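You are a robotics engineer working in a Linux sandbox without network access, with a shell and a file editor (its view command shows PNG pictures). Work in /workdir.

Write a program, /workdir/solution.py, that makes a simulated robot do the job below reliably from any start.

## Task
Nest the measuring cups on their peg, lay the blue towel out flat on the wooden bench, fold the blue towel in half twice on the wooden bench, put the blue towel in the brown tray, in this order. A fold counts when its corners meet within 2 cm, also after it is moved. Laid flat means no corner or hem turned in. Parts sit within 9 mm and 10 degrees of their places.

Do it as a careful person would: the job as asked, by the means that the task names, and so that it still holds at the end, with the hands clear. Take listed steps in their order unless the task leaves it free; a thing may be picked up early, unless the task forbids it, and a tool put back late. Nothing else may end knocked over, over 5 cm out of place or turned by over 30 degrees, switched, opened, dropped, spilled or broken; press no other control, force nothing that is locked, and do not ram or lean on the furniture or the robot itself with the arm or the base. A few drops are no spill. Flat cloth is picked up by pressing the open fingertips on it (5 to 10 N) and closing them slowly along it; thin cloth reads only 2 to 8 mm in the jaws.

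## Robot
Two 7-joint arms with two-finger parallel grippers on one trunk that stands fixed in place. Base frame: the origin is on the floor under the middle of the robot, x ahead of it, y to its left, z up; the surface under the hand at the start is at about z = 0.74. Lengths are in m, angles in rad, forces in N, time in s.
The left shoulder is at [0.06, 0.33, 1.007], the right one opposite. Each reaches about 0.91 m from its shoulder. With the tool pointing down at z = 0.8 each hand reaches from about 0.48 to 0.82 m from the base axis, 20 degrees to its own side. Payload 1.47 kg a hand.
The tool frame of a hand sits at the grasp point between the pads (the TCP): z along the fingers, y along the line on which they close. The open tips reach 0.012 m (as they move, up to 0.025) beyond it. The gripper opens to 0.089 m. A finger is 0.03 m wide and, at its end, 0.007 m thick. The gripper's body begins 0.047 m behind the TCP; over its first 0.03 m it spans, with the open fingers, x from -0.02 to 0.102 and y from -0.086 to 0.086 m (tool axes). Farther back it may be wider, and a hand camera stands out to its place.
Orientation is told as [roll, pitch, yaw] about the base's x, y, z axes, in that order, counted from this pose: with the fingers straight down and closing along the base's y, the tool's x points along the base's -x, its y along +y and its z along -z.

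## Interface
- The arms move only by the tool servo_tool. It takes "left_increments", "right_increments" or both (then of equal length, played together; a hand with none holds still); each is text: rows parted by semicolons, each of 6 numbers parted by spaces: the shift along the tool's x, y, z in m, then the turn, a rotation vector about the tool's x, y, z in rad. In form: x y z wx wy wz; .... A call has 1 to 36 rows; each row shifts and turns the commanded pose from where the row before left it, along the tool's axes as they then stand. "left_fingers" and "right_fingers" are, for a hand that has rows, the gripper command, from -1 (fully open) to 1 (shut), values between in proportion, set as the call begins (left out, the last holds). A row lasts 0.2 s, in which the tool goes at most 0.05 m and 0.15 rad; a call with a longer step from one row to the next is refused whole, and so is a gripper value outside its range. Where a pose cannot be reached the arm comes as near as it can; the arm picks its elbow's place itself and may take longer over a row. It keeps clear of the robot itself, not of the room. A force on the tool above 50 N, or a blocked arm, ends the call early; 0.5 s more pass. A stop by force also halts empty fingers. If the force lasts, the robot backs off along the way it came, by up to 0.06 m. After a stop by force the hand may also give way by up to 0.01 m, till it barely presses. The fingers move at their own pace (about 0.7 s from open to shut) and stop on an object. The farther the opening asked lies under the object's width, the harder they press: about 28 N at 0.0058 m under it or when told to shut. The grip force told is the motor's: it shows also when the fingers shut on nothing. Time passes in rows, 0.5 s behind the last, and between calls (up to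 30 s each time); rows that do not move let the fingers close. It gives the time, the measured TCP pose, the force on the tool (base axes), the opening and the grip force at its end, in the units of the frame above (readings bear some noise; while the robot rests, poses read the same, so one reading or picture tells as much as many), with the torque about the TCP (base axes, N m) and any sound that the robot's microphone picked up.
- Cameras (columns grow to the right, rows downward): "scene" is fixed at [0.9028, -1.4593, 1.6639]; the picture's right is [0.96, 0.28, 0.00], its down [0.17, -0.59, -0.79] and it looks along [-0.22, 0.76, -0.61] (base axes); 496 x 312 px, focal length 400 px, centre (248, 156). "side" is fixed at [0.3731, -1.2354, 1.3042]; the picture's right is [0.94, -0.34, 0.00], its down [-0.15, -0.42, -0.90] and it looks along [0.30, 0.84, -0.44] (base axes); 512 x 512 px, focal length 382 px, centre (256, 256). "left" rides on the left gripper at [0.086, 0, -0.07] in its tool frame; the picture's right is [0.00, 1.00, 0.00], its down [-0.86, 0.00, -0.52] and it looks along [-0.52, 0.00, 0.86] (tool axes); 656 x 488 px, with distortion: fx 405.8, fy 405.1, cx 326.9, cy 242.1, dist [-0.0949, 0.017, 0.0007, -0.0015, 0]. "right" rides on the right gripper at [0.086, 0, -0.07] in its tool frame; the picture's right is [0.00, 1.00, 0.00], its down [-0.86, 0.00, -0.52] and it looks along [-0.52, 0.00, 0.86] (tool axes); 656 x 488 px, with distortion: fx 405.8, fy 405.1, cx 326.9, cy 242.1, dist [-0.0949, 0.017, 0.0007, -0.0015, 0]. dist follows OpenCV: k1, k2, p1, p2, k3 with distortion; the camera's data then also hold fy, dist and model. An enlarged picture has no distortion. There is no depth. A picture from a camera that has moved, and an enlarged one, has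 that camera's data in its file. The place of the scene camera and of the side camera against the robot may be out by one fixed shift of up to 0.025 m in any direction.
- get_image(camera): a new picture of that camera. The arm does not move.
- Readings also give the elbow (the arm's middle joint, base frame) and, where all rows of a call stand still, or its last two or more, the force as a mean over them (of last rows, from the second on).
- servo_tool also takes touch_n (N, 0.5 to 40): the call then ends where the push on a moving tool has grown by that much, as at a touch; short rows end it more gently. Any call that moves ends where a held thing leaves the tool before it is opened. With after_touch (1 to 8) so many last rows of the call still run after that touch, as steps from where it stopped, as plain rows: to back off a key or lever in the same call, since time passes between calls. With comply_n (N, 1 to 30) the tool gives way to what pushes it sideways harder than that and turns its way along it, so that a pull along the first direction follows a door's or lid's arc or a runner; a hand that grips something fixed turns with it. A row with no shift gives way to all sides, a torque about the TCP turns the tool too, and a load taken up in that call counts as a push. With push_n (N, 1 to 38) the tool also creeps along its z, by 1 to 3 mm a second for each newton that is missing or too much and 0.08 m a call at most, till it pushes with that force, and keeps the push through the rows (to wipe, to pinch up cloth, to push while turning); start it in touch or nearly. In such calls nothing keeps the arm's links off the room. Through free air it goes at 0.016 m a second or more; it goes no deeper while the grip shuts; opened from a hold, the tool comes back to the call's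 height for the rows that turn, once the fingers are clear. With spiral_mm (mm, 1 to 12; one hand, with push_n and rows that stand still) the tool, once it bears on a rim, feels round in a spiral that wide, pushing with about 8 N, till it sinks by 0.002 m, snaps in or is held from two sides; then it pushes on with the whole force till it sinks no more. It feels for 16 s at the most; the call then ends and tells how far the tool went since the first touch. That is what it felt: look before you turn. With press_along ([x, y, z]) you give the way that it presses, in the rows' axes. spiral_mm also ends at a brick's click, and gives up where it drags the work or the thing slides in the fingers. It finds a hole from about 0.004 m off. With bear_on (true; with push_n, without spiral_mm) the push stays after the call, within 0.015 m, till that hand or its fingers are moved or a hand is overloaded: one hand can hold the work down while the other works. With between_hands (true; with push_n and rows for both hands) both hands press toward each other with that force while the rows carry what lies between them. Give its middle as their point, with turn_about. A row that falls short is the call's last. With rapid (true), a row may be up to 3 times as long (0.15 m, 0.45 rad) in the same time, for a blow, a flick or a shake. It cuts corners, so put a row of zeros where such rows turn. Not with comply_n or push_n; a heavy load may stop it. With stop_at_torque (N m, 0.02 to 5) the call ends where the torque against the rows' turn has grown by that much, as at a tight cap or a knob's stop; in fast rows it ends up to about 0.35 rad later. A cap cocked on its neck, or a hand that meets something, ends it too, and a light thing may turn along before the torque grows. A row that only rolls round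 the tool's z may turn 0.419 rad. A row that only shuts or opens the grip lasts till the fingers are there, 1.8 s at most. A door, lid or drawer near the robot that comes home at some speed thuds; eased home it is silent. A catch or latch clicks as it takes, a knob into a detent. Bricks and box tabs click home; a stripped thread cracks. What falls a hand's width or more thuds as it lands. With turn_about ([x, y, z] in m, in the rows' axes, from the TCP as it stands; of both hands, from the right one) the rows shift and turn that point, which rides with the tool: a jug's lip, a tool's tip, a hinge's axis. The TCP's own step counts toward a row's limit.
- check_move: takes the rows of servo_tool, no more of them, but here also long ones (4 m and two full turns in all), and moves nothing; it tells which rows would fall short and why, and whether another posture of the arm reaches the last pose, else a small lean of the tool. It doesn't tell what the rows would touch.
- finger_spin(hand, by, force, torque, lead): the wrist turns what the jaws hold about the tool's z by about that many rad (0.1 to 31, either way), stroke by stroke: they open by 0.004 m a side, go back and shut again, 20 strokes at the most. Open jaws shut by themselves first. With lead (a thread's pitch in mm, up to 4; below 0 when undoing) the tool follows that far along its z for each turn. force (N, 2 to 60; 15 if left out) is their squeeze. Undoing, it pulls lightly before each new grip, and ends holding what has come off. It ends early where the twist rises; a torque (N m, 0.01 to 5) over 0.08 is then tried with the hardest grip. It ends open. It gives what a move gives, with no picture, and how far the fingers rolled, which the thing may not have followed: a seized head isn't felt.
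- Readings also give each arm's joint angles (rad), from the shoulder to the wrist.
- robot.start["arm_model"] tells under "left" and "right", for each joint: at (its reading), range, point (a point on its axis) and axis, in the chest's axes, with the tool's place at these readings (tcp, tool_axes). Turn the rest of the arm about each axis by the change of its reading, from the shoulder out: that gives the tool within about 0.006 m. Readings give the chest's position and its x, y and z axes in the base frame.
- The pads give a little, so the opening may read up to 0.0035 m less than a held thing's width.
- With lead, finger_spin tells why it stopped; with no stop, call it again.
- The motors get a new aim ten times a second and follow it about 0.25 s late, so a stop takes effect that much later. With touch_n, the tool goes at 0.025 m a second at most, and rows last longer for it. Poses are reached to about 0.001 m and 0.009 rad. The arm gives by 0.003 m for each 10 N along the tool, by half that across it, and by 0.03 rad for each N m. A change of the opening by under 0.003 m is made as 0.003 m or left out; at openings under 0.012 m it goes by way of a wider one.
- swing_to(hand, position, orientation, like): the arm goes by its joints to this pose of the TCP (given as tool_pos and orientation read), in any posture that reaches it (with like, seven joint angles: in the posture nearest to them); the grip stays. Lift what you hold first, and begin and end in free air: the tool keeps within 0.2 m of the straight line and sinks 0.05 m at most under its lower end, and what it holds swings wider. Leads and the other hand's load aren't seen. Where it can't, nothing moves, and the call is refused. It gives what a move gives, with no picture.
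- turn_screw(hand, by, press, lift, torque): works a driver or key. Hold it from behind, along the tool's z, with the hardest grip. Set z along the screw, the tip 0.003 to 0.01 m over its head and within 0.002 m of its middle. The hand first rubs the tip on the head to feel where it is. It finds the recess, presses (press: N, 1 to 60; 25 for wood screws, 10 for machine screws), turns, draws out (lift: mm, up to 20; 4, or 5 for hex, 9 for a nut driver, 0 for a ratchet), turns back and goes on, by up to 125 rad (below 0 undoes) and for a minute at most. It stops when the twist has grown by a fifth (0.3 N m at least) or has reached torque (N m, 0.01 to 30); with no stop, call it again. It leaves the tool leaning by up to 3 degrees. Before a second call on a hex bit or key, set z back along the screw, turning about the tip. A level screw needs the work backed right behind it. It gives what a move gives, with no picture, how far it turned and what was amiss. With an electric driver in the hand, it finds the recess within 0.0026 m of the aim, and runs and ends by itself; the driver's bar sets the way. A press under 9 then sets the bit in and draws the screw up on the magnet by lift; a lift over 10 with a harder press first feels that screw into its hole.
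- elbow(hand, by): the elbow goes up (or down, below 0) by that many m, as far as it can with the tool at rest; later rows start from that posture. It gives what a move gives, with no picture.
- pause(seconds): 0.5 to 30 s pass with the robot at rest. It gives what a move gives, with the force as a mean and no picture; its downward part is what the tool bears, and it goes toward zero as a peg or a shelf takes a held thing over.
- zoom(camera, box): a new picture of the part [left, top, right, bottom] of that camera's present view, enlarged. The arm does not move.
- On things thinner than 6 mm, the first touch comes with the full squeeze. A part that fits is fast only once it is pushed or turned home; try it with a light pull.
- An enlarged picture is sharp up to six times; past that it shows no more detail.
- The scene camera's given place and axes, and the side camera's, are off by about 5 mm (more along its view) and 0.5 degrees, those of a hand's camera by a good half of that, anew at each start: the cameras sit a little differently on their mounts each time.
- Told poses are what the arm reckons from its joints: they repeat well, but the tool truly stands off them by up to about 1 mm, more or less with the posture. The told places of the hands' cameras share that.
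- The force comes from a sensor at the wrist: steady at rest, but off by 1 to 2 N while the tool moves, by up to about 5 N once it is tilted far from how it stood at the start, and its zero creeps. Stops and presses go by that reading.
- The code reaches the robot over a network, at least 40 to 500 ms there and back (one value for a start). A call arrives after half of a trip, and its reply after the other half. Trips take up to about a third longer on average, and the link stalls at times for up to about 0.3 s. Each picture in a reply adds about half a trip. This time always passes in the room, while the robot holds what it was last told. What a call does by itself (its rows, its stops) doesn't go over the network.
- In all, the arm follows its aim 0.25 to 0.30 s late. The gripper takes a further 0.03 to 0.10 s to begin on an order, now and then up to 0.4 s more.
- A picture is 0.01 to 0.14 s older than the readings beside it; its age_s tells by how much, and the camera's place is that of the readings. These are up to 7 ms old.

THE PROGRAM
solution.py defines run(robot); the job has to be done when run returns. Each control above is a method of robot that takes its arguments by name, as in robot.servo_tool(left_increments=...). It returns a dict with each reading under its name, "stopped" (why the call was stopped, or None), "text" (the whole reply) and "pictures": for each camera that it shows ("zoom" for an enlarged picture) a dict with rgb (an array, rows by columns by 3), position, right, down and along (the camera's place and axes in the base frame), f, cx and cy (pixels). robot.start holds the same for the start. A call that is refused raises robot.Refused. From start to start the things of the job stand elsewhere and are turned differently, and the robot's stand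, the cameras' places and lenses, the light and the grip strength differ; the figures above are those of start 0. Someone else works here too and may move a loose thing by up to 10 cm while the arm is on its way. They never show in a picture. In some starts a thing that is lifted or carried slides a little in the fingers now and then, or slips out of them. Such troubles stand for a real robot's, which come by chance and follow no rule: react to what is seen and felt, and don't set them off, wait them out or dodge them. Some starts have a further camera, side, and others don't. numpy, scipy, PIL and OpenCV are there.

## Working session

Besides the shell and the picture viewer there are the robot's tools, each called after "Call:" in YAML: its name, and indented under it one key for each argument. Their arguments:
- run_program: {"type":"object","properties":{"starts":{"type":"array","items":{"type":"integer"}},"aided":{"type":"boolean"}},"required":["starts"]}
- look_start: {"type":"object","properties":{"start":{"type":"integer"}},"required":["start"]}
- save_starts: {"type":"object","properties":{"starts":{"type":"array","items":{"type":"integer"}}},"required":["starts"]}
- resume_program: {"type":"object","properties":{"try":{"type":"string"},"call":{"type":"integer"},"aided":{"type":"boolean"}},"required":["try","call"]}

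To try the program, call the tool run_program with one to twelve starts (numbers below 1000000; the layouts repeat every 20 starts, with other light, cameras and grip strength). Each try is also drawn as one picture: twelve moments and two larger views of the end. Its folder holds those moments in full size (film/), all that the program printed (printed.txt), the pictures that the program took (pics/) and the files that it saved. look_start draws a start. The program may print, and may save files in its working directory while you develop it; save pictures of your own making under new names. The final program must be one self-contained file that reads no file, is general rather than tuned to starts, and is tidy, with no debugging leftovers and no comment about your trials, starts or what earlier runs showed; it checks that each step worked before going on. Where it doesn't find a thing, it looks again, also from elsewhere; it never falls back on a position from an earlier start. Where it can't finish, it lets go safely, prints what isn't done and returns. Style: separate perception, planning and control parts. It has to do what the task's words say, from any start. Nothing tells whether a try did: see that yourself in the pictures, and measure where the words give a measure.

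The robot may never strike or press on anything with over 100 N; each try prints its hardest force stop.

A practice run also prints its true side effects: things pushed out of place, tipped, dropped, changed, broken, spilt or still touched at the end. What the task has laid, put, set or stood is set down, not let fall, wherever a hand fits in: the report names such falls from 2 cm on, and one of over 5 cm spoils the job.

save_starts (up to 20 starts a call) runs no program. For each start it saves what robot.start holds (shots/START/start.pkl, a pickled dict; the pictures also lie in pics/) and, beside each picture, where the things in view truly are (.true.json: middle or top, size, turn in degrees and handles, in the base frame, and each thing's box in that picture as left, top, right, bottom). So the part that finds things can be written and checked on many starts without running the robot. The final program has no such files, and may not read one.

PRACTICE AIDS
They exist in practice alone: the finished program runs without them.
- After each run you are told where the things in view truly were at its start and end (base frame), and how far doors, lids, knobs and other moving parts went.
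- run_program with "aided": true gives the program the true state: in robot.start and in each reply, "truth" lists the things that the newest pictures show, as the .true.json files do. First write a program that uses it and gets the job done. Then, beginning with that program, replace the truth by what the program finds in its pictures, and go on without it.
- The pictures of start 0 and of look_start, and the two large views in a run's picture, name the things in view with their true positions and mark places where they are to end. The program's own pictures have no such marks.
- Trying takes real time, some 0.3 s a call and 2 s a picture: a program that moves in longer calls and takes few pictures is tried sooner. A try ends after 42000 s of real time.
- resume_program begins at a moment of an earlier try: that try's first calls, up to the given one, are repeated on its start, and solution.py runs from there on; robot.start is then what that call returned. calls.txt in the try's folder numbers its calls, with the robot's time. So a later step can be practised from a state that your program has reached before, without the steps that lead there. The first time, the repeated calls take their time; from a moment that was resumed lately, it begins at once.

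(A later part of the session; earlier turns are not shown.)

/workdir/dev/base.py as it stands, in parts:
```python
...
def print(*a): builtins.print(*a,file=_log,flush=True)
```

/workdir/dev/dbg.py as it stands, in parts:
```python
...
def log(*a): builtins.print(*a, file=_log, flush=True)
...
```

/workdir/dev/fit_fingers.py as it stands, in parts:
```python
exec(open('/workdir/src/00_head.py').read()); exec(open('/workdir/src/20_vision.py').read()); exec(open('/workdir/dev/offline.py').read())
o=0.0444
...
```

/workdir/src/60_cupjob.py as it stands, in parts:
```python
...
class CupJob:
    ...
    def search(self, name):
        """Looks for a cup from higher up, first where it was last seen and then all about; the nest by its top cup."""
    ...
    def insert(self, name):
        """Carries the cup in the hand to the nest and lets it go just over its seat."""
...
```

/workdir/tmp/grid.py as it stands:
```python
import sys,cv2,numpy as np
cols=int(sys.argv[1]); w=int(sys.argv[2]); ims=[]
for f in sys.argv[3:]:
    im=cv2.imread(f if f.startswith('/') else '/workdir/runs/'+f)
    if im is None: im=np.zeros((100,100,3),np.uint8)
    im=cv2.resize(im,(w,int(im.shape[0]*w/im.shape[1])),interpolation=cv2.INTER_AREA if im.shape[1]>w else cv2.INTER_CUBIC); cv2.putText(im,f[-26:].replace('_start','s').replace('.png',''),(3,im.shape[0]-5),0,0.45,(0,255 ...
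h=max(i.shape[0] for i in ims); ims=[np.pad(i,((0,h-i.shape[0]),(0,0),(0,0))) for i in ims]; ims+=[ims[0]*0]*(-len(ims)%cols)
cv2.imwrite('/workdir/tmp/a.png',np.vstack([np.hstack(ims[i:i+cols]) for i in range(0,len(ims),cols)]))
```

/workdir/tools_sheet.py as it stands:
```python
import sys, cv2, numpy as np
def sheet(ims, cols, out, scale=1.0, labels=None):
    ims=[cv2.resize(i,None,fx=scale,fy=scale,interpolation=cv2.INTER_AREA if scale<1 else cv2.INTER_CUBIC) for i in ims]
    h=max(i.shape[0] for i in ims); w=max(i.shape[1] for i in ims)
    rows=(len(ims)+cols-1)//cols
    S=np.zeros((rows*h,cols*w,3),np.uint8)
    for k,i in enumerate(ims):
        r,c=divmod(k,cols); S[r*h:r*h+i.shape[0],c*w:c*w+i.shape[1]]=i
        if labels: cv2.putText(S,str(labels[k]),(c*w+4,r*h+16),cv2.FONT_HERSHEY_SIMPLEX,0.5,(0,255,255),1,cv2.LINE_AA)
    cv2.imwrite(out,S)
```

```bash
cd /workdir; cat > tmp/cue.py <<'EOF'
import sys,glob,re,numpy as np,ast
rows=[]
for d in sorted(sum((glob.glob(f'runs/{r}_start*') for r in sys.argv[1:]),[])):
    cur=None;n=0;call=0
    for l in open(d+'/log.txt'):
        if l.startswith('#'): continue
        if l.startswith('LOOK'): n=int(l.split()[1]); call=int(l.split()[3])
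        if 'CURLS' in l and 'true' in l:
            cur=(ast.literal_eval(l[l.index('['):l.index(']')+1]),[int(x) for x in re.findall(r'#(\d)',l)],[int(x) for x in re.findall(r'top (\d+)',l)])
        if l.startswith('ERR fold1') and cur and '[[' in l:
            K=np.array(ast.literal_eval(l[l.index('[['):])); nl,nr,fl,fr=cur[1]
            rows.append((nr%2,d[5:],n,call,cur[0],cur[2],(K[nl]-K[fl]).tolist(),(K[nr]-K[fr]).tolist()))
for r in sorted(rows):
    c=r[4]; print(*[str(x).replace(', ',',') for x in r],'curlcue',c[0]+c[3]-c[1]-c[2],'skew',(r[6][1]+r[7][1])/2)
EOF
python3 tmp/cue.py 039 040 041 042; du -sh runs; ls runs/042_start70/pics | head -5;  ls runs/042_start70/pics | wc -l
```

```text
0 041_start52 24 503 [11,5,0,4] [3,5,3,6] [5,-10,9] [-3,-6,2] curlcue 10 skew -8.0
0 041_start52 56 1073 [7,7,2,2] [5,7,5,5] [0,-2,5] [1,-2,1] curlcue 0 skew -2.0
0 041_start53 7 196 [6,2,4,10] [8,4,1,2] [0,-8,2] [0,-6,2] curlcue 10 skew -7.0
0 041_start53 15 324 [5,1,8,13] [5,4,4,4] [-2,-3,4] [-1,-3,2] curlcue 9 skew -3.0
0 041_start55 21 493 [13,2,6,6] [5,5,3,8] [8,-10,15] [0,-7,2] curlcue 11 skew -8.5
0 041_start55 29 631 [10,4,7,10] [4,7,3,10] [3,-7,11] [-1,-8,3] curlcue 9 skew -7.5
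0 041_start56 10 242 [9,5,4,8] [4,4,6,4] [3,-3,11] [1,2,3] curlcue 8 skew -0.5
0 041_start56 18 379 [6,5,2,12] [3,5,3,6] [1,-6,8] [-2,-5,2] curlcue 11 skew -5.5
0 041_start56 31 631 [7,6,3,13] [4,5,3,4] [5,-6,11] [0,-5,3] curlcue 11 skew -5.5
0 041_start59 26 495 [13,8,0,4] [8,7,3,5] [5,-11,9] [3,-2,1] curlcue 9 skew -6.5
0 041_start61 11 279 [2,0,5,5] [5,4,4,3] [-3,-5,0] [0,-4,2] curlcue 2 skew -4.5
0 041_start62 10 285 [12,4,2,0] [8,2,4,5] [0,-5,2] [-3,-4,3] curlcue 6 skew -4.5
0 041_start63 14 340 [4,9,0,10] [7,6,1,4] [-1,-4,2] [1,-4,3] curlcue 5 skew -4.0
0 042_start64 22 495 [5,10,2,3] [5,7,5,5] [-3,-8,1] [3,-3,0] curlcue -4 skew -5.5
0 042_start66 67 1395 [13,4,4,4] [5,5,3,5] [7,-12,16] [2,-3,2] curlcue 9 skew -7.5
0 042_start66 95 1911 [5,3,4,13] [5,4,2,6] [0,-6,2] [-1,-5,4] curlcue 11 skew -5.5
0 042_start66 129 2534 [9,2,4,9] [4,4,3,6] [2,-4,4] [-1,-5,5] curlcue 12 skew -4.5
0 042_start67 8 214 [3,4,1,6] [2,5,4,2] [1,-6,7] [1,-5,2] curlcue 4 skew -5.5
0 042_start67 23 661 [9,8,3,6] [7,5,3,5] [2,-10,7] [1,-4,2] curlcue 4 skew -7.0
0 042_start68 28 528 [2,3,2,8] [5,5,4,3] [1,-4,2] [-1,-4,1] curlcue 5 skew -4.0
0 042_start69 9 271 [1,8,0,7] [5,4,2,6] [0,-2,2] [1,-2,1] curlcue 0 skew -2.0
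0 042_start70 28 571 [8,0,13,7] [5,4,4,1] [-2,-2,1] [0,-2,1] curlcue 2 skew -2.0
0 042_start70 72 1539 [9,0,7,10] [8,4,4,1] [0,-6,2] [-1,-1,2] curlcue 12 skew -3.5
0 042_start71 9 250 [7,3,6,9] [5,4,6,6] [-1,-2,2] [2,-1,6] curlcue 7 skew -1.5
0 042_start71 14 316 [6,1,4,7] [5,4,5,4] [0,-3,2] [2,0,5] curlcue 8 skew -1.5
0 042_start71 27 526 [9,1,5,1] [4,5,3,6] [-1,-5,7] [1,-3,1] curlcue 4 skew -4.0
0 042_start72 24 445 [3,3,5,6] [7,3,5,4] [2,-3,2] [0,-2,2] curlcue 1 skew -2.5
0 042_start72 31 727 [1,2,3,5] [5,4,4,3] [-3,-10,1] [0,-3,1] curlcue 1 skew -6.5
0 042_start72 55 1115 [1,4,4,5] [5,5,5,4] [-1,-6,1] [3,-3,2] curlcue -2 skew -4.5
0 042_start72 78 1521 [1,3,2,4] [6,4,4,3] [1,-9,2] [1,-2,1] curlcue 0 skew -5.5
0 042_start73 7 206 [3,6,0,5] [4,5,2,3] [-1,-5,1] [-2,-6,2] curlcue 2 skew -5.5
0 042_start73 18 567 [3,6,1,10] [3,6,3,2] [-2,-7,2] [0,-6,1] curlcue 6 skew -6.5
0 042_start74 25 534 [4,5,6,14] [5,4,4,9] [1,-3,2] [2,-5,10] curlcue 7 skew -4.0
0 042_start75 7 201 [5,9,0,9] [6,5,1,4] [3,-7,2] [3,-4,1] curlcue 5 skew -5.5
0 042_start75 20 572 [8,8,1,9] [3,4,3,8] [3,-11,13] [0,-6,1] curlcue 8 skew -8.5
0 042_start75 28 714 [8,8,0,8] [4,6,1,7] [1,-6,9] [-2,-5,2] curlcue 8 skew -5.5
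1 041_start52 33 658 [9,8,2,0] [4,3,4,3] [1,6,5] [1,7,6] curlcue -1 skew 6.5
1 041_start52 46 904 [4,5,11,3] [5,4,4,4] [-4,7,1] [-2,4,2] curlcue -9 skew 5.5
1 041_start54 28 500 [7,13,18,0] [7,11,16,1] [-13,18,5] [4,7,14] curlcue -24 skew 12.5
1 041_start54 60 1044 [4,2,14,1] [5,5,4,5] [1,3,4] [0,4,2] curlcue -11 skew 3.5
1 041_start57 13 272 [4,3,8,3] [5,7,3,3] [1,1,5] [1,4,2] curlcue -4 skew 2.5
1 041_start58 16 341 [3,4,8,6] [6,5,2,5] [1,4,1] [-1,5,2] curlcue -3 skew 4.5
1 041_start58 22 437 [3,5,9,4] [6,5,4,4] [3,2,1] [1,5,2] curlcue -7 skew 3.5
1 041_start59 10 245 [6,6,9,3] [5,5,6,1] [1,2,2] [1,6,2] curlcue -6 skew 4.0
1 041_start59 36 675 [5,6,4,7] [6,4,2,3] [1,2,5] [-2,5,1] curlcue 2 skew 3.5
1 041_start60 9 231 [1,2,5,4] [6,5,3,3] [1,2,1] [0,5,2] curlcue -2 skew 3.5
1 041_start62 26 567 [8,10,2,1] [5,6,1,3] [1,5,1] [2,5,6] curlcue -3 skew 5.0
1 042_start64 37 772 [12,15,5,3] [6,5,3,1] [5,0,13] [6,12,14] curlcue -5 skew 6.0
1 042_start65 33 588 [3,2,5,1] [3,4,6,3] [0,5,3] [-3,4,1] curlcue -3 skew 4.5
1 042_start65 71 1317 [1,4,4,5] [2,7,4,6] [1,1,2] [-1,4,1] curlcue -2 skew 2.5
1 042_start66 23 486 [5,3,8,0] [5,6,4,2] [2,1,1] [2,5,2] curlcue -6 skew 3.0
1 042_start66 46 1035 [7,5,10,1] [7,6,1,3] [2,2,3] [-2,5,1] curlcue -7 skew 3.5
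1 042_start66 118 2332 [6,5,4,0] [2,6,5,2] [0,4,3] [3,6,1] curlcue -3 skew 5.0
1 042_start68 62 1172 [5,10,5,4] [5,3,6,4] [1,2,1] [6,11,15] curlcue -6 skew 6.5
1 042_start69 23 703 [5,9,0,6] [5,3,3,5] [-1,6,4] [0,4,5] curlcue 2 skew 5.0
1 042_start70 43 1013 [8,0,11,2] [6,2,8,3] [-1,4,3] [2,3,6] curlcue -1 skew 3.5
1 042_start70 60 1315 [5,0,5,2] [5,5,2,2] [1,2,5] [2,5,2] curlcue 2 skew 3.5
1 042_start72 93 1782 [3,14,13,6] [3,3,5,2] [-1,2,9] [9,12,21] curlcue -18 skew 7.0
1 042_start74 37 899 [2,3,4,2] [2,6,5,7] [0,3,1] [1,5,2] curlcue -3 skew 4.0
1 042_start74 52 1132 [5,2,3,2] [5,4,4,6] [0,2,2] [-2,5,1] curlcue 2 skew 3.5
1 042_start74 66 1390 [5,2,6,2] [5,5,7,4] [-1,1,3] [-2,1,1] curlcue -1 skew 1.0
1 042_start75 48 1050 [2,12,1,7] [5,6,4,6] [1,2,1] [-1,5,7] curlcue -4 skew 3.5
2.2G	runs
000_left.json
000_left.png
000_right.json
000_right.png
000_scene.json
556
```

```bash
cd /workdir; cat dev/callpic.py; cat dev/offline.py; grep -n "" runs/042_start75/calls.txt | sed -n 198,204p | cut -c1-200; ls runs/042_start75/pics | sed -n 1,80p | tr '\n' ' '; cat src/20_vision.py | sed -n 1,170p
```

```text
# usage: callpic.py cols scale l:t:r:b run_start:call ...  (the picture that a logged get_image call took)
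import sys,glob,re,cv2
sys.path.insert(0,'/workdir'); from tools_sheet import sheet
def call_file(d,n):
    k=0
    for l in open(f'/workdir/runs/{d}/log.txt'):
        m=re.match(r'#(\d+) (get_image|zoom)',l)
        if m:
            k+=1
            if int(m.group(1))==n: break
    return sorted(f for f in glob.glob(f'/workdir/runs/{d}/pics/*.png') if '/000_' not in f)[k-1]
if __name__=='__main__':
    l,t,r,b=map(int,sys.argv[3].split(':')); ims=[]
    for a in sys.argv[4:]:
        d,n=a.split(':'); ims.append(cv2.imread(call_file(d.replace('s','_start'),int(n)))[t:b,l:r])
    sheet(ims,int(sys.argv[1]),'/workdir/tmp/a.png',float(sys.argv[2]),sys.argv[4:])
import sys; sys.path.insert(0,"/workdir")
from tools_sheet import sheet
import json, glob, pickle
np.set_printoptions(precision=3, suppress=True, linewidth=200)
def load_pic(f):
    d=json.load(open(f[:-4]+'.json')); d['rgb']=cv2.imread(f)[:,:,::-1].copy(); return d
def ortho(v,x0=0.2,x1=0.9,y0=-0.5,y1=0.25,res=0.001,z=0.741):
    X,Y=np.meshgrid(np.arange(x0,x1,res),np.arange(y0,y1,res),indexing='ij')
    uv=v.project(np.stack([X,Y,np.full_like(X,z)],-1)).astype(np.float32)
    return cv2.remap(v.rgb,uv[...,0],uv[...,1],cv2.INTER_CUBIC)
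198:198 402.3 s servo_tool
199:199 403.8 s servo_tool
200:200 407.1 s servo_tool
201:201 407.4 s get_image
202:202 411.2 s servo_tool
203:203 415.4 s servo_tool
204:204 416.8 s servo_tool
000_left.json 000_left.png 000_right.json 000_right.png 000_scene.json 000_scene.png 000_side.json 000_side.png 001_left.json 001_left.png 002_right.json 002_right.png 005_left.json 005_left.png 006_right.json 006_right.png 008_left.json 008_left.png 009_right.json 009_right.png 012_left.json 012_left.png 013_right.json 013_right.png 017_left.json 017_left.png 021_left.json 021_left.png 026_left.json 026_left.png 029_left.json 029_left.png 031_left.json 031_left.png 039_left.json 039_left.png 041_left.json 041_left.png 045_left.json 045_left.png 050_left.json 050_left.png 053_left.json 053_left.png 055_left.json 055_left.png 063_left.json 063_left.png 065_left.json 065_left.png 069_left.json 069_left.png 074_left.json 074_left.png 077_left.json 077_left.png 079_left.json 079_left.png 086_left.json 086_left.png 089_left.json 089_left.png 093_left.json 093_left.png 098_left.json 098_left.png 1000_scene.json 1000_scene.png 1002_scene.json 1002_scene.png 1003_scene.json 1003_scene.png 1009_right.json 1009_right.png 100_left.json 100_left.png 1022_scene.json 1022_scene.png 1024_scene.json 1024_scene.png 

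# ----------------------------------------------------------------------------
# Perception: pictures and colours
# ----------------------------------------------------------------------------
# Each colour is a line in the plane of log(red / green) and log(blue / green), counted from the bench's wood.
SHADES = {
    "wood": [(-0.04, 0.12), (0.02, -0.14)],
    "grey": [(-0.30, 0.45), (-0.285, 0.41)],
    "white": [(-0.21, 0.36), (-0.12, 0.22)],
    "teal": [(-0.5, 0.39), (-2.0, 0.24)],
    "yellow": [(-0.04, -0.28), (0.16, -2.0)],
    "pink": [(0.0, 0.44), (1.2, 0.65)],
    "orange": [(0.2, 0.0), (0.3, -0.4), (0.9, -2.0)],
    "brown": [(0.0, 0.26), (0.1, 0.2), (0.16, 0.1)],
    "blue": [(-0.38, 0.62), (-0.8, 0.95)],
}
SHADE_STEP, SHADE_SPAN = 0.01, 2.0


@lru_cache(maxsize=None)
def shade_distances(name):
    """For every hue of the table, how far it lies from this colour's line."""
    steps = np.arange(-SHADE_SPAN, SHADE_SPAN, SHADE_STEP)
    hues, line = np.dstack(np.meshgrid(steps, steps)), np.array(SHADES[name])
    distances = []
    for a, b in zip(line[:-1], line[1:]):
        share = np.clip((hues - a) @ (b - a) / ((b - a) @ (b - a)), 0, 1)
        distances.append(np.linalg.norm(hues - a - share[..., None] * (b - a), axis=-1))
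    return np.min(distances, 0).astype(np.float32)


@lru_cache(maxsize=None)
def shade_table(names):
    """For every hue of the table, from 0 to 1, how much nearer it is to one of these colours than to the rest."""
    own = np.min([shade_distances(name) for name in names], 0)
    rest = np.min([shade_distances(name) for name in SHADES if name not in names], 0)
    return np.clip(0.5 + 1.0 * (rest - own) / (rest + own + 0.01), 0, 1)


def sample(image, pixels):
    """The image's values at a table of pixels."""
    return cv2.remap(image, pixels.astype(np.float32), None, cv2.INTER_LINEAR, borderMode=cv2.BORDER_REPLICATE)


class Camera:
    """A lens at a pose, whose axes are the picture's right, its down and the way it looks."""

    def __init__(self, picture, pose):
        self.pose = pose
        self.focal = np.array([picture["f"], picture.get("fy", picture["f"])])
        self.centre = np.array([picture["cx"], picture["cy"]]) - 0.5
        self.dist = np.array(picture.get("dist", np.zeros(5)), float)
        self.size = np.array(picture["rgb"].shape[1::-1])

    def _distort(self, ideal):
        k1, k2, p1, p2, k3 = self.dist
        x, y = ideal[..., 0], ideal[..., 1]
        r2 = np.minimum(x * x + y * y, 2.0)
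        gain = 1 + r2 * (k1 + r2 * (k2 + r2 * k3))
        return np.stack([x * gain + 2 * p1 * x * y + p2 * (r2 + 2 * x * x),
                         y * gain + 2 * p2 * x * y + p1 * (r2 + 2 * y * y)], -1)

    def flatten(self, points):
        """Points as an ideal camera of focal length 1 would see them."""
        local = (np.asarray(points) - self.pose.place) @ self.pose.axes
        return local[..., :2] / np.maximum(local[..., 2:], 5e-3)

    def project(self, points):
        return self._distort(self.flatten(points)) * self.focal + self.centre

    def rays(self, pixels):
        seen = (np.asarray(pixels, float) - self.centre) / self.focal
        ideal = seen.copy()
        for _ in range(6):
            ideal += seen - self._distort(ideal)
        return np.concatenate([ideal, np.ones_like(ideal[..., :1])], -1) @ self.pose.axes.T

    def on_plane(self, pixels, z):
        rays = self.rays(pixels)
        return self.pose.place + rays * ((z - self.pose.place[2]) / np.minimum(rays[..., 2:], -1e-3))

    def paint(self, parts):
        """The mask of the pixels that these convex bodies cover."""
        mask = np.zeros(self.size[::-1], np.uint8)
        for part in parts:
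            corners = np.clip(self.project(part), -5000, 5000).round().astype(np.int32)
            cv2.fillConvexPoly(mask, cv2.convexHull(corners), 1)
        return mask


def told_pose(picture):
    return Pose(picture["position"], np.array([picture["right"], picture["down"], picture["along"]]).T)


class View(Camera):
    """One picture: its hues counted from the wood's, and the part of it that the robot does not hide."""

    def __init__(self, picture, mount=Pose(), wood=None, hiding=()):
        self.told = told_pose(picture)
        super().__init__(picture, self.told * mount)
        self.rgb = cv2.GaussianBlur(picture["rgb"].astype(np.float32), (0, 0), 0.8)
        logs = np.log(self.rgb + 4)
        self.hues = logs[..., ::2] - logs[..., 1:2]
        self.free = np.ones(self.size[::-1], np.uint8)
        self.hide(hiding)
        self.wood = self._commonest_warm_hue() if wood is None else wood
        self.hues -= self.wood
        self._likeness = {}

    def hide(self, parts):
        self.free &= 1 - cv2.dilate(self.paint(parts), np.ones((7, 7), np.uint8))

    def _commonest_warm_hue(self):
        lit = self.rgb[..., 1] > 0.5 * np.percentile(self.rgb[..., 1], 90)
        hues = self.hues[lit & (self.free > 0) & (self.hues[..., 0] - self.hues[..., 1] > 0.25)][::5]
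        if not len(hues):
            return np.array([0.19, -0.43], np.float32)
        wood = np.median(hues, 0)
        for spread in (0.25, 0.15, 0.1):
            gaps = np.linalg.norm(hues - wood, axis=1)
            wood = np.median(hues[gaps <= max(spread, gaps.min())], 0)
        return wood

    def take_as_wood(self, points):
        """Counts the hues from those at these bare points of the bench."""
        self.hues -= np.median(sample(self.hues, self.project(points)[None])[0], 0)
        self._likeness = {}

    def likeness(self, *names):
        """From 0 to 1, how much each pixel looks like one of these colours."""
        if names not in self._likeness:
            self._likeness[names] = sample(shade_table(names), (self.hues + SHADE_SPAN) / SHADE_STEP)
        return self._likeness[names]

    def shows(self, pixels):
        inside = np.all((pixels >= 2) & (pixels < self.size - 3), axis=-1)
        index = np.clip(pixels, 0, self.size - 1).astype(int)
        return inside & (self.free[index[..., 1], index[..., 0]] > 0)


# ----------------------------------------------------------------------------
# Perception: fitting a shape to the edges in pictures
# ----------------------------------------------------------------------------
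def profiles(image, pixels, normals, reach, step):
    """The image's values along short lines through the pixels, and the offsets at which they are taken."""
    offsets = np.arange(-round(reach / step), round(reach / step) + 1) * step
    return sample(image, pixels[:, None] + offsets[:, None] * normals[:, None]), offsets


def peaks(strength, offsets):
    """Where each row of strength is greatest, between the samples, and how great it is there."""
    rows = np.arange(len(strength))
    best = np.clip(strength.argmax(1), 1, len(offsets) - 2)
    before, at, after = (strength[rows, best + k] for k in (-1, 0, 1))
    part = np.clip(0.5 * (before - after) / np.minimum(before - 2 * at + after, -1e-9), -1, 1)
    return offsets[best] + part * (offsets[1] - offsets[0]), at


def normals_of(camera, points, tangents):
    along = camera.project(points + 1e-4 * tangents) - camera.project(points)
    return np.c_[along[:, 1], -along[:, 0]] / np.maximum(np.linalg.norm(along, axis=1, keepdims=True), 1e-12)


class Sighting:
    """Points of a thing, in its own frame, and the edges at which a camera sees them."""

    def __init__(self, camera, points, pixels, normals, weights):
        self.camera, self.points, self.pixels, self.normals, self.weights = camera, points, pixels, normals, weights
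```

```bash
cd /workdir; cat > tmp/f1view.py <<'EOF'
import sys,glob,json,cv2,numpy as np
sys.path.insert(0,'/workdir')
exec(open('/workdir/src/00_head.py').read()); exec(open('/workdir/src/20_vision.py').read())
from tools_sheet import sheet
def load_pic(f):
    d=json.load(open(f[:-4]+'.json')); d['rgb']=cv2.imread(f)[:,:,::-1].copy(); return d
ims=[]
for a in sys.argv[1:]:
    d,n=a.split(':'); f=glob.glob('/workdir/runs/%s/pics/%03d_*.png'%(d.replace('s','_start'),int(n)))[0]
    im=cv2.imread(f); ims.append(cv2.resize(im[110:380,190:470],None,fx=2,fy=2,interpolation=cv2.INTER_CUBIC))
sheet(ims,3,'/workdir/tmp/a.png',1,sys.argv[1:])
EOF
python3 tmp/f1view.py 042s75:201 042s69:271 042s71:250 042s65:588 041s57:272 041s60:231
```

```text
Traceback (most recent call last):
  File "/workdir/tmp/f1view.py", line 9, in <module>
    d,n=a.split(':'); f=glob.glob('/workdir/runs/%s/pics/%03d_*.png'%(d.replace('s','_start'),int(n)))[0]
                        ~~~~~~~~~~~~~~~~~~~~~~~~~~~~~~~~~~~~~~~~~~~~~~~~~~~~~~~~~~~~~~~~~~~~~~~~~~~~~~^^^
IndexError: list index out of range
```

View /workdir/tmp/a.png

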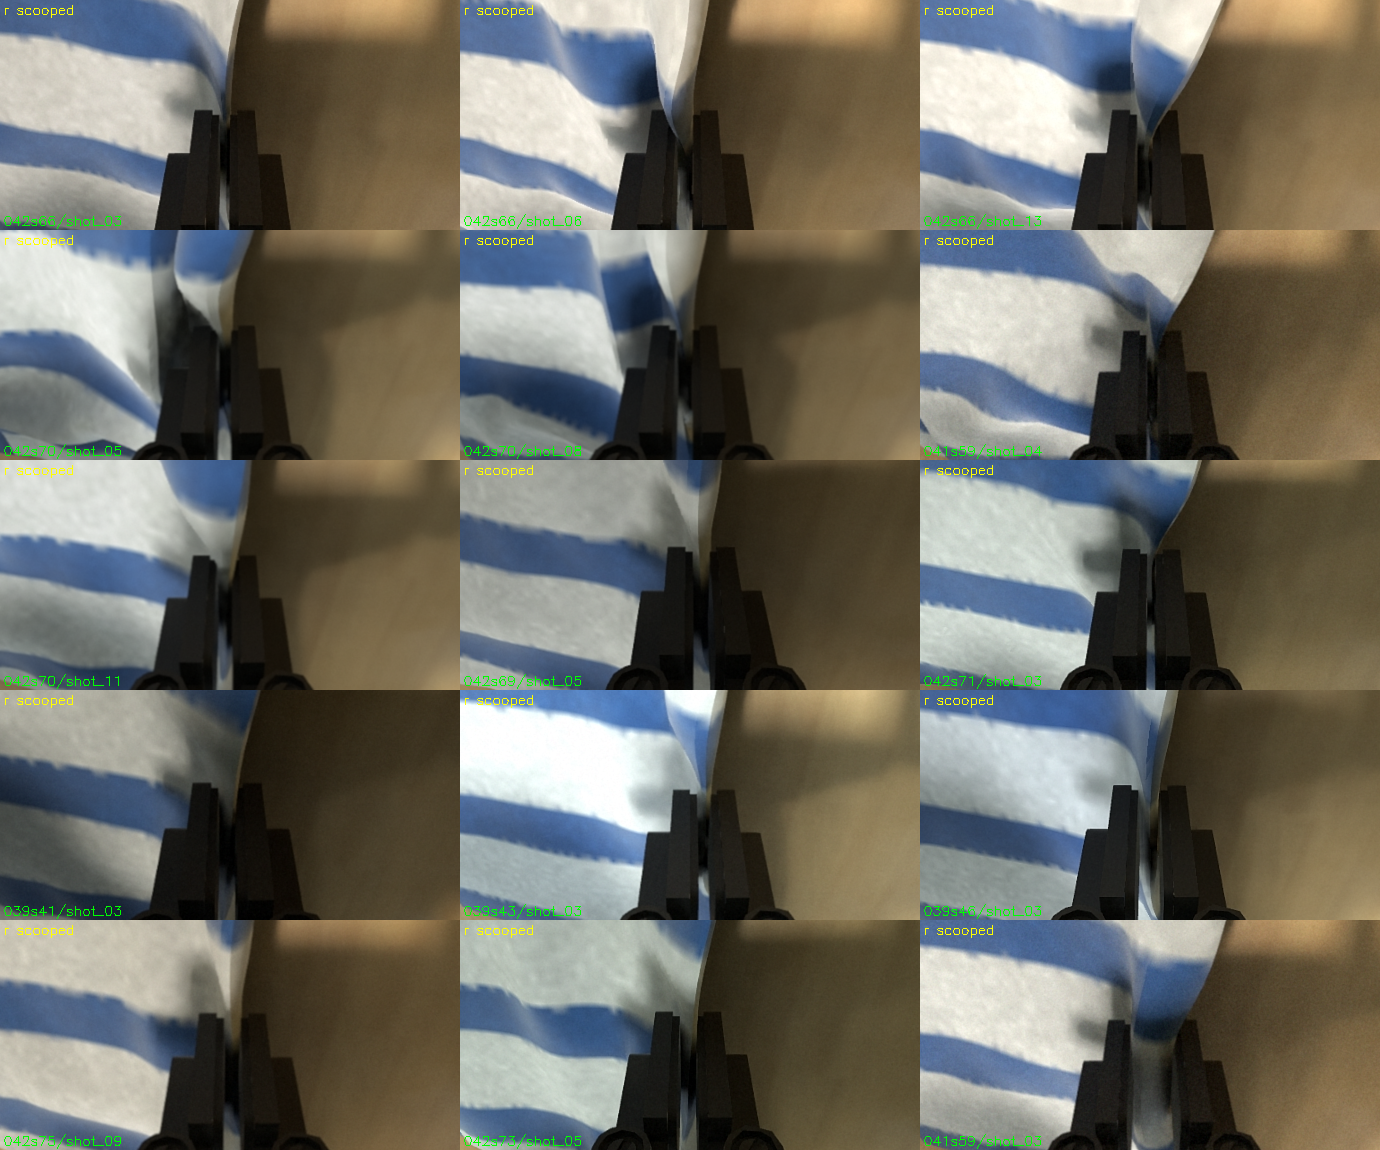

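```bash
cd /workdir; sed -i 's|return sorted(f for f in glob.glob(f./workdir/runs/{d}/pics/\*.png.) if ./000_. not in f)\[k-1\]|return sorted((f for f in glob.glob(f"/workdir/runs/{d}/pics/*.png") if "/000_" not in f), key=lambda f: int(f.split("/")[-1].split("_")[0]))[k-1]|' dev/callpic.py; tail -8 dev/callpic.py; python3 dev/callpic.py 3 1.6 180:100:480:400 042s75:201 042s69:271 042s71:250 042s65:588 041s57:272 041s60:231
```

```text
            k+=1
            if int(m.group(1))==n: break
    return sorted((f for f in glob.glob(f"/workdir/runs/{d}/pics/*.png") if "/000_" not in f), key=lambda f: int(f.split("/")[-1].split("_")[0]))[k-1]
if __name__=='__main__':
    l,t,r,b=map(int,sys.argv[3].split(':')); ims=[]
    for a in sys.argv[4:]:
        d,n=a.split(':'); ims.append(cv2.imread(call_file(d.replace('s','_start'),int(n)))[t:b,l:r])
    sheet(ims,int(sys.argv[1]),'/workdir/tmp/a.png',float(sys.argv[2]),sys.argv[4:])
```

View /workdir/tmp/a.png

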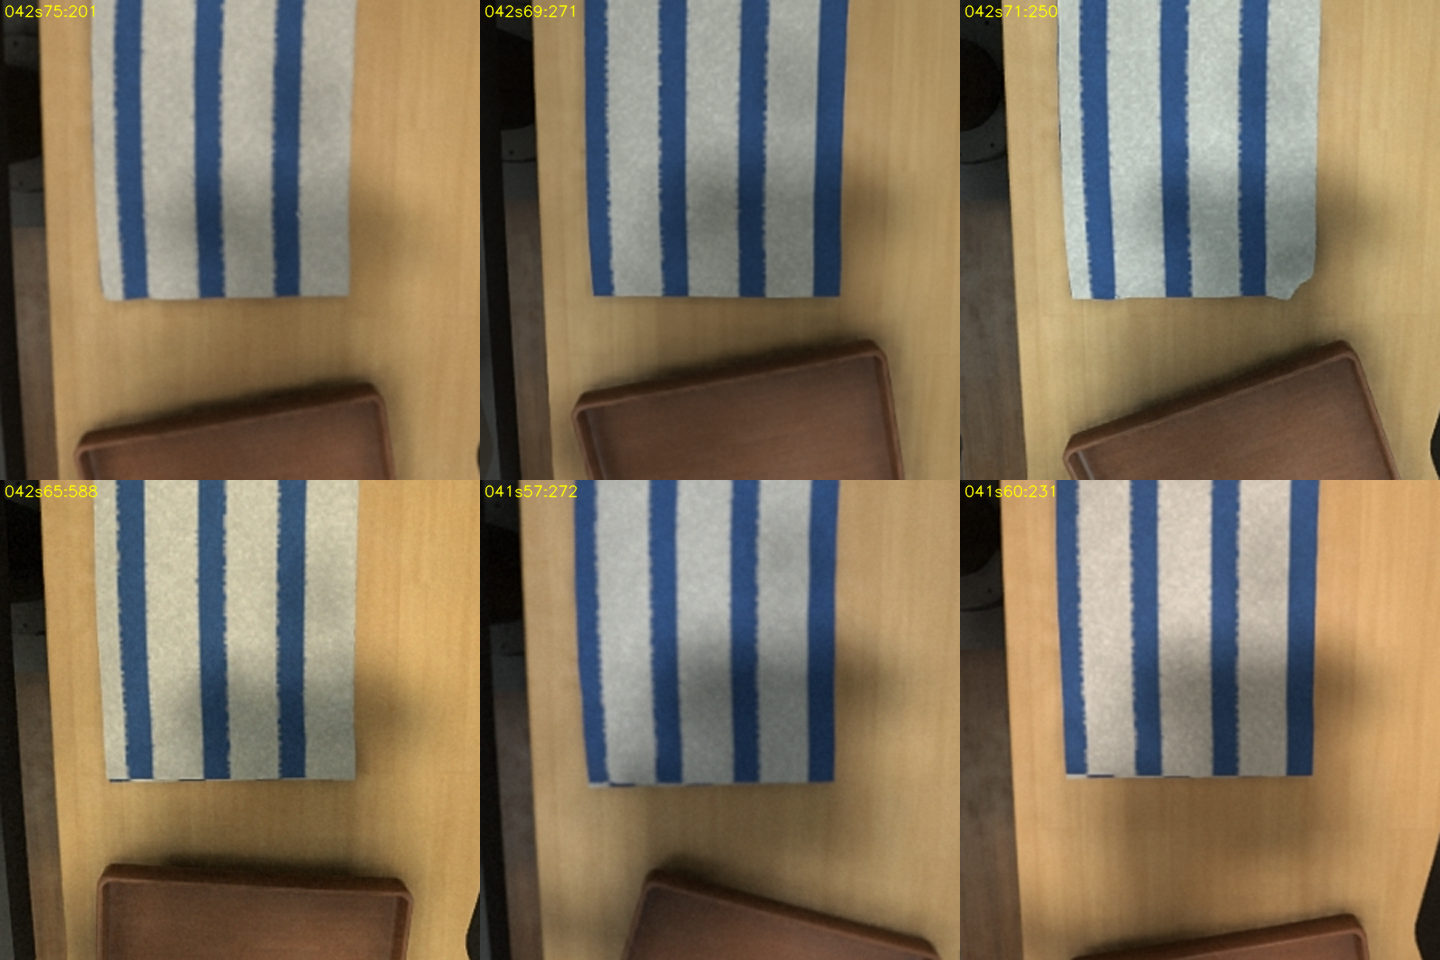

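```bash
cd /workdir; for a in "041_start57 14" "042_start72 94" "041_start54 29" "041_start54 61" "042_start72 79"; do set -- $a; echo == $a; grep -v '^#' runs/$1/log.txt | grep -B14 "^LOOK $2 " | grep -E "PEEK|  M |CLOSED|CLASP|SHOT" | cut -c1-170; grep -E "^SCENE" runs/$1/log.txt; done
```

```text
== 041_start57 14
  M before y [-170, -166, 169, 168] x [-26, -25, -25, -26] z [0, 2, 5, 0] op 0.0461 0.0848
  CLOSED 0.0043
  SHOT 1 tent [[0.297, -0.206, 0.741], [0.297, -0.201, 0.743], [0.296, 0.122, 0.745], [0.295, 0.122, 0.741]] 0.834
  M tent y [-166, -161, 162, 162] x [3, 3, 4, 3] z [0, 2, 4, 0] op 0.0043 0.0848
  CLASP 0.0043
  SHOT 2 both [[0.285, -0.176, 0.741], [0.285, -0.172, 0.743], [0.283, 0.092, 0.745], [0.284, 0.094, 0.741]] 0.834
  M both y [-136, -132, 133, 134] x [-9, -9, -9, -8] z [0, 2, 4, 0] op 0.0043 0.0043
  PEEK 3 hang [ 0.192 -0.142  0.792] [[8, -3, 46], [11, 8, 54], [-14, -9, 60], [-5, 6, 46]]
  PEEK 4 laid [ 0.388 -0.16   0.746] [[-13, -6, 0], [31, 19, 4], [-5, -8, 17], [-14, -6, 1]]
SCENE edge 0.216 lane -0.060 [ 0.481 -0.04 ] 0.0
== 042_start72 94
  M before y [-172, -160, 167, 165] x [-27, -18, -28, -27] z [0, 21, 9, 0] op 0.0459 0.0857
  CLOSED 0.0037
  SHOT 10 tent [[0.295, -0.218, 0.741], [0.302, -0.204, 0.762], [0.297, 0.106, 0.749], [0.298, 0.104, 0.741]] 0.834
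  M tent y [-165, -151, 159, 157] x [3, 10, 3, 4] z [0, 21, 8, 0] op 0.0037 0.0857
  CLASP 0.0044
  SHOT 11 both [[0.282, -0.189, 0.741], [0.291, -0.176, 0.762], [0.284, 0.08, 0.75], [0.286, 0.081, 0.741]] 0.834
  M both y [-136, -123, 133, 134] x [-10, -1, -10, -8] z [0, 21, 9, 0] op 0.0037 0.0044
  PEEK 20 hang [ 0.163 -0.157  0.794] [[-3, -3, 46], [17, -5, 59], [-17, -2, 58], [4, 11, 51]]
  PEEK 21 laid [ 0.387 -0.171  0.744] [[-12, -16, 2], [26, 26, 0], [-7, -18, 10], [-8, 9, 2]]
SCENE edge 0.216 lane -0.096 [ 0.481 -0.056] 0.0
== 041_start54 29
  M before y [161, 143, -176, -169] x [-25, -12, -25, -21] z [8, 3, 0, 14] op 0.0464 0.0848
  CLOSED 0.0045
  SHOT 1 tent [[0.297, 0.197, 0.751], [0.307, 0.177, 0.744], [0.305, -0.124, 0.741], [0.307, -0.116, 0.756]] 0.835
  M tent y [152, 132, -169, -161] x [3, 13, 13, 15] z [10, 3, 0, 15] op 0.0045 0.0848
  CLASP 0.007
  CLASP 0.0045
  SHOT 2 both [[0.287, 0.173, 0.75], [0.298, 0.157, 0.744], [0.289, -0.092, 0.741], [0.292, -0.084, 0.755]] 0.835
  M both y [128, 112, -137, -129] x [-7, 4, -3, 0] z [9, 3, 0, 14] op 0.0045 0.0045
  PEEK 3 hang [ 0.152 -0.051  0.802] [[-18, -1, 62], [-11, 4, 75], [3, 1, 45], [25, -5, 61]]
  PEEK 4 laid [ 0.392 -0.063  0.749] [[-14, -2, 12], [4, 0, 16], [-15, -22, 2], [24, 25, 0]]
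SCENE edge 0.216 lane 0.032 [0.481 0.042] 0.0
== 041_start54 61
  M before y [-173, -169, 166, 163] x [-27, -27, -25, -26] z [0, 2, 4, 0] op 0.0464 0.0848
  CLOSED 0.0045
  SHOT 3 tent [[0.306, -0.12, 0.741], [0.305, -0.116, 0.743], [0.291, 0.202, 0.745], [0.291, 0.199, 0.741]] 0.835
  M tent y [-164, -160, 158, 155] x [11, 10, 0, 0] z [0, 2, 4, 0] op 0.0045 0.0848
  CLASP 0.0045
  SHOT 4 both [[0.291, -0.092, 0.741], [0.291, -0.087, 0.743], [0.284, 0.177, 0.745], [0.285, 0.178, 0.741]] 0.835
  M both y [-136, -131, 134, 135] x [-4, -4, -7, -6] z [0, 2, 4, 0] op 0.0045 0.0045
  PEEK 7 hang [ 0.173 -0.054  0.793] [[7, -6, 46], [8, -2, 59], [-8, -5, 56], [-6, 13, 48]]
  PEEK 8 laid [ 0.385 -0.076  0.743] [[-3, -10, 1], [1, -4, 0], [-5, -7, 2], [5, 21, 4]]
SCENE edge 0.216 lane 0.032 [0.481 0.042] 0.0
== 042_start72 79
  M before y [-169, -167, 171, 162] x [-29, -30, -23, -22] z [1, 0, 0, 2] op 0.0462 0.0847
  CLOSED 0.0037
  SHOT 7 tent [[0.297, -0.217, 0.742], [0.296, -0.215, 0.741], [0.295, 0.109, 0.741], [0.294, 0.1, 0.743]] 0.835
  M tent y [-163, -161, 163, 154] x [3, 2, 5, 4] z [1, 0, 0, 2] op 0.0037 0.0847
  CLASP 0.0044
  SHOT 8 both [[0.284, -0.189, 0.742], [0.285, -0.19, 0.741], [0.283, 0.082, 0.741], [0.284, 0.073, 0.743]] 0.835
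  M both y [-134, -135, 137, 128] x [-10, -9, -7, -6] z [1, 0, 0, 2] op 0.0037 0.0044
  PEEK 15 hang [ 0.158 -0.161  0.795] [[11, -3, 52], [9, -3, 47], [-9, -5, 54], [-12, 12, 64]]
  PEEK 16 laid [ 0.38  -0.173  0.748] [[5, -17, 0], [-7, -12, 0], [-6, -5, 14], [9, 32, 15]]
SCENE edge 0.216 lane -0.096 [ 0.481 -0.056] 0.0
```

```bash
cd /workdir; cat > tmp/hang.py <<'EOF'
import sys,glob,re,numpy as np,ast
rows=[]
for d in sorted(sum((glob.glob(f'runs/{r}_start*') for r in sys.argv[1:]),[])):
    hang=None;edge=0;last=''
    for l in open(d+'/log.txt'):
        if l.startswith('#'):
            if ' pause' in l: last=l
            continue
        if l.startswith('SCENE'): edge=float(l.split()[2])
        if l.startswith('LOOK'): n=int(l.split()[1])
        if 'PEEK' in l and 'hang' in l:
            m=np.array(l[l.index('[')+1:l.index(']')].split(),float); hang=(m,np.array(ast.literal_eval(l[l.index('[['):])),l.split()[1],last)
        if l.startswith(('ERR fold2','ERR fold1')) and hang:
            m,K,k,p=hang; hang=None
            rows.append((l.split()[1],edge,d[5:].replace('_start','s'),n,'peek',k,'mean %.0f y %.0f'%((m[0]-edge)*1000,m[1]*1000),'front %.0f back %.0f'%((m[0]-edge)*1000+K[:,0].max(),m[0]*1000+K[:,0].min()),'err',re.search(r'max4 (\d+)',l).group(1) if 'fold2' in l else '', re.findall(r'[lr] (\[[^\]]*\] \[[^\]]*\])',p)[1:]))
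for r in sorted(rows):
    if r[0]=='fold2': print(*r[1:])
EOF
python3 tmp/hang.py 039 041 042 | cut -c1-170
```

```text
0.204 042s70 29 peek 3 mean -50 y -228 front -31 back 143 err 19 ['[ 0.19  -0.194  0.947] [-0.44 -0.   -1.57]']
0.204 042s70 44 peek 7 mean -42 y -204 front -20 back 151 err 11 ['[ 0.191 -0.193  0.95 ] [-0.45 -0.   -1.57]']
0.204 042s70 61 peek 12 mean -66 y -204 front -54 back 125 err 8 ['[ 0.191 -0.194  0.95 ] [-0.45 -0.   -1.57]']
0.204 042s70 73 peek 17 mean -58 y -211 front -49 back 142 err 11 ['[ 0.19  -0.193  0.95 ] [-0.45 -0.   -1.57]']
0.213 039s44 9 peek 3 mean -36 y -211 front -24 back 157 err 10 ['[ 0.19  -0.199  0.949] [-0.45 -0.04 -1.56]']
0.213 039s45 8 peek 3 mean -59 y -175 front -40 back 127 err 36 ['[ 0.19  -0.158  0.949] [-0.45 -0.   -1.57]']
0.213 039s47 7 peek 3 mean -65 y -182 front -48 back 134 err 23 ['[ 0.19  -0.169  0.95 ] [-0.45 -0.   -1.57]']
0.213 041s55 22 peek 3 mean -45 y -105 front -20 back 140 err 25 ['[ 0.19  -0.084  0.95 ] [-0.44 -0.   -1.57]']
0.213 041s55 30 peek 7 mean -55 y -105 front -43 back 143 err 19 ['[ 0.19  -0.084  0.95 ] [-0.46  0.   -1.57]']
0.213 042s69 10 peek 3 mean -38 y -184 front -29 back 163 err 12 ['[ 0.19  -0.149  0.95 ] [-0.45  0.   -1.57]']
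0.213 042s69 24 peek 7 mean -45 y -166 front -28 back 146 err 16 ['[ 0.19  -0.149  0.95 ] [-0.45  0.   -1.58]']
0.216 039s42 8 peek 3 mean -35 y -197 front -19 back 166 err 14 ['[ 0.191 -0.176  0.95 ] [-0.46  0.   -1.57]']
0.216 039s46 10 peek 3 mean -29 y -156 front -20 back 173 err 11 ['[ 0.19  -0.139  0.95 ] [-0.45 -0.   -1.57]']
0.216 039s50 11 peek 3 mean -72 y -205 front -49 back 130 err 12 ['[ 0.19  -0.192  0.949] [-0.45  0.   -1.57]']
0.216 041s52 34 peek 5 mean 12 y -53 front 121 back 181 err 313 ['[ 0.19 -0.14  0.95] [-0.45  0.   -1.58]']
0.216 041s52 57 peek 11 mean -64 y -161 front -48 back 136 err 19 ['[ 0.19  -0.141  0.949] [-0.45  0.   -1.57]']
0.216 041s53 16 peek 5 mean -54 y -182 front -44 back 149 err 16 ['[ 0.19  -0.167  0.95 ] [-0.45 -0.   -1.58]']
0.216 041s54 29 peek 3 mean -64 y -51 front -39 back 134 err 61 ['[ 0.189 -0.043  0.95 ] [-0.45 -0.   -1.58]']
0.216 041s54 61 peek 7 mean -43 y -54 front -35 back 165 err 32 ['[ 0.19  -0.044  0.949] [-0.45  0.   -1.57]']
0.216 041s56 11 peek 3 mean -51 y -172 front -33 back 147 err 26 ['[ 0.19  -0.159  0.949] [-0.45  0.   -1.57]']
0.216 041s56 19 peek 7 mean -63 y -174 front -51 back 133 err 53 ['[ 0.19  -0.156  0.949] [-0.45  0.   -1.57]']
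0.216 041s56 32 peek 11 mean -51 y -177 front -33 back 139 err 20 ['[ 0.19  -0.158  0.95 ] [-0.45 -0.   -1.57]']
0.216 041s57 14 peek 3 mean -24 y -142 front -13 back 178 err 51 ['[ 0.191 -0.127  0.949] [-0.45  0.   -1.57]']
0.216 041s58 23 peek 5 mean -46 y -164 front -28 back 152 err 12 ['[ 0.19  -0.15   0.949] [-0.45 -0.01 -1.57]']
0.216 042s64 38 peek 5 mean -40 y -226 front -10 back 140 err 43 ['[ 0.19  -0.197  0.949] [-0.44 -0.03 -1.56]']
0.216 042s65 34 peek 3 mean -43 y -183 front -31 back 161 err 17 ['[ 0.19  -0.159  0.949] [-0.44 -0.   -1.57]']
0.216 042s65 72 peek 7 mean -58 y -171 front -52 back 151 err 10 ['[ 0.191 -0.158  0.949] [-0.45 -0.   -1.58]']
0.216 042s66 24 peek 3 mean -28 y -166 front -19 back 168 err 14 ['[ 0.191 -0.14   0.95 ] [-0.46  0.   -1.57]']
0.216 042s66 47 peek 8 mean -36 y -150 front -28 back 163 err 12 ['[ 0.189 -0.139  0.95 ] [-0.45 -0.   -1.57]']
0.216 042s66 68 peek 13 mean -45 y -154 front -33 back 153 err 31 ['[ 0.19  -0.139  0.95 ] [-0.45  0.   -1.58]']
0.216 042s66 96 peek 17 mean -65 y -154 front -53 back 140 err 20 ['[ 0.19  -0.138  0.949] [-0.45  0.   -1.57]']
0.216 042s66 119 peek 21 mean -32 y -147 front -21 back 171 err 16 ['[ 0.19  -0.139  0.949] [-0.45  0.   -1.57]']
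0.216 042s66 130 peek 26 mean -62 y -151 front -38 back 128 err 34 ['[ 0.19  -0.139  0.949] [-0.45 -0.   -1.57]']
0.216 042s67 9 peek 3 mean -56 y -203 front -45 back 147 err 27 ['[ 0.189 -0.172  0.949] [-0.45  0.   -1.57]']
0.216 042s67 24 peek 7 mean -60 y -184 front -35 back 135 err 20 ['[ 0.19  -0.171  0.95 ] [-0.46 -0.   -1.58]']
0.216 042s72 25 peek 3 mean -39 y -174 front -18 back 154 err 25 ['[ 0.19  -0.146  0.948] [-0.45  0.   -1.57]']
0.216 042s72 32 peek 7 mean -39 y -163 front -34 back 172 err 35 ['[ 0.191 -0.145  0.95 ] [-0.45  0.   -1.57]']
0.216 042s72 56 peek 11 mean -63 y -162 front -51 back 144 err 26 ['[ 0.19  -0.145  0.95 ] [-0.45  0.   -1.57]']
0.216 042s72 79 peek 15 mean -58 y -161 front -47 back 146 err 52 ['[ 0.19  -0.146  0.951] [-0.45 -0.   -1.57]']
0.216 042s72 94 peek 20 mean -53 y -157 front -36 back 146 err 58 ['[ 0.19  -0.145  0.949] [-0.45  0.   -1.57]']
0.216 042s73 8 peek 3 mean -42 y -198 front -26 back 157 err 25 ['[ 0.191 -0.17   0.95 ] [-0.45  0.   -1.58]']
0.216 042s73 19 peek 7 mean -47 y -204 front -38 back 162 err 12 ['[ 0.191 -0.171  0.949] [-0.45 -0.   -1.57]']
0.216 042s74 26 peek 3 mean -45 y -80 front -25 back 154 err 22 ['[ 0.191 -0.049  0.949] [-0.45 -0.   -1.57]']
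0.216 042s74 53 peek 9 mean -35 y -63 front -20 back 163 err 21 ['[ 0.19  -0.049  0.949] [-0.45  0.   -1.57]']
0.216 042s74 67 peek 13 mean -40 y -71 front -28 back 165 err 26 ['[ 0.19  -0.049  0.949] [-0.45 -0.   -1.58]']
0.216 042s75 8 peek 3 mean -59 y -122 front -49 back 150 err 25 ['[ 0.19  -0.091  0.949] [-0.45  0.   -1.57]']
0.216 042s75 21 peek 7 mean -63 y -107 front -45 back 133 err 15 ['[ 0.19  -0.091  0.95 ] [-0.45  0.   -1.57]']
0.216 042s75 29 peek 11 mean -71 y -104 front -56 back 133 err 17 ['[ 0.19 -0.09  0.95] [-0.45 -0.   -1.58]']
0.216 042s75 49 peek 15 mean -48 y -106 front -29 back 156 err 12 ['[ 0.19  -0.089  0.95 ] [-0.45 -0.   -1.58]']
0.219 041s62 27 peek 5 mean -37 y -193 front -21 back 163 err 14 ['[ 0.191 -0.175  0.949] [-0.45 -0.   -1.57]']
0.264 039s40 9 peek 3 mean -47 y -234 front -22 back 200 err 21 ['[ 0.226 -0.2    0.949] [-0.45 -0.   -1.57]']
0.264 039s43 7 peek 3 mean -51 y -257 front -33 back 198 err 13 ['[ 0.226 -0.249  0.949] [-0.45  0.   -1.57]']
0.264 039s48 8 peek 3 mean -78 y -123 front -64 back 172 err 18 ['[ 0.226 -0.12   0.949] [-0.45  0.   -1.57]']
0.264 039s51 10 peek 3 mean -76 y -141 front -55 back 177 err 9 ['[ 0.226 -0.129  0.95 ] [-0.45 -0.   -1.58]']
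0.264 042s68 29 peek 3 mean -62 y -154 front -51 back 195 err 21 ['[ 0.227 -0.121  0.949] [-0.44  0.   -1.57]']
0.264 042s68 63 peek 7 mean -83 y -136 front -55 back 160 err 17 ['[ 0.226 -0.121  0.95 ] [-0.45 -0.   -1.57]']
0.267 039s41 10 peek 3 mean -45 y -129 front -32 back 210 err 16 ['[ 0.229 -0.115  0.95 ] [-0.46  0.   -1.57]']
0.267 041s59 11 peek 3 mean -47 y -151 front -41 back 206 err 12 ['[ 0.229 -0.134  0.95 ] [-0.45 -0.   -1.57]']
0.267 041s59 27 peek 8 mean -47 y -142 front -31 back 206 err 56 ['[ 0.229 -0.132  0.949] [-0.45 -0.   -1.57]']
0.267 041s59 37 peek 12 mean -40 y -148 front -32 back 213 err 14 ['[ 0.229 -0.135  0.95 ] [-0.45 -0.   -1.58]']
0.267 041s60 10 peek 3 mean -70 y -216 front -54 back 174 err 10 ['[ 0.229 -0.201  0.95 ] [-0.45  0.   -1.57]']
0.267 041s61 12 peek 3 mean -54 y -142 front -41 back 199 err 12 ['[ 0.229 -0.116  0.949] [-0.44 -0.   -1.57]']
0.267 041s63 15 peek 3 mean -68 y -267 front -60 back 190 err 23 ['[ 0.23  -0.247  0.949] [-0.45 -0.   -1.57]']
0.267 042s71 28 peek 7 mean -59 y -165 front -46 back 197 err 15 ['[ 0.23  -0.135  0.948] [-0.45  0.   -1.57]']
```

```bash
cd /workdir; python3 tmp/grid.py 3 460 041_start57/peek_03.png 041_start57/peek_04.png 041_start57/map_14.png 039_start44/peek_03.png 039_start44/peek_04.png 042_start72/peek_20.png
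```

```text
(no output)
```

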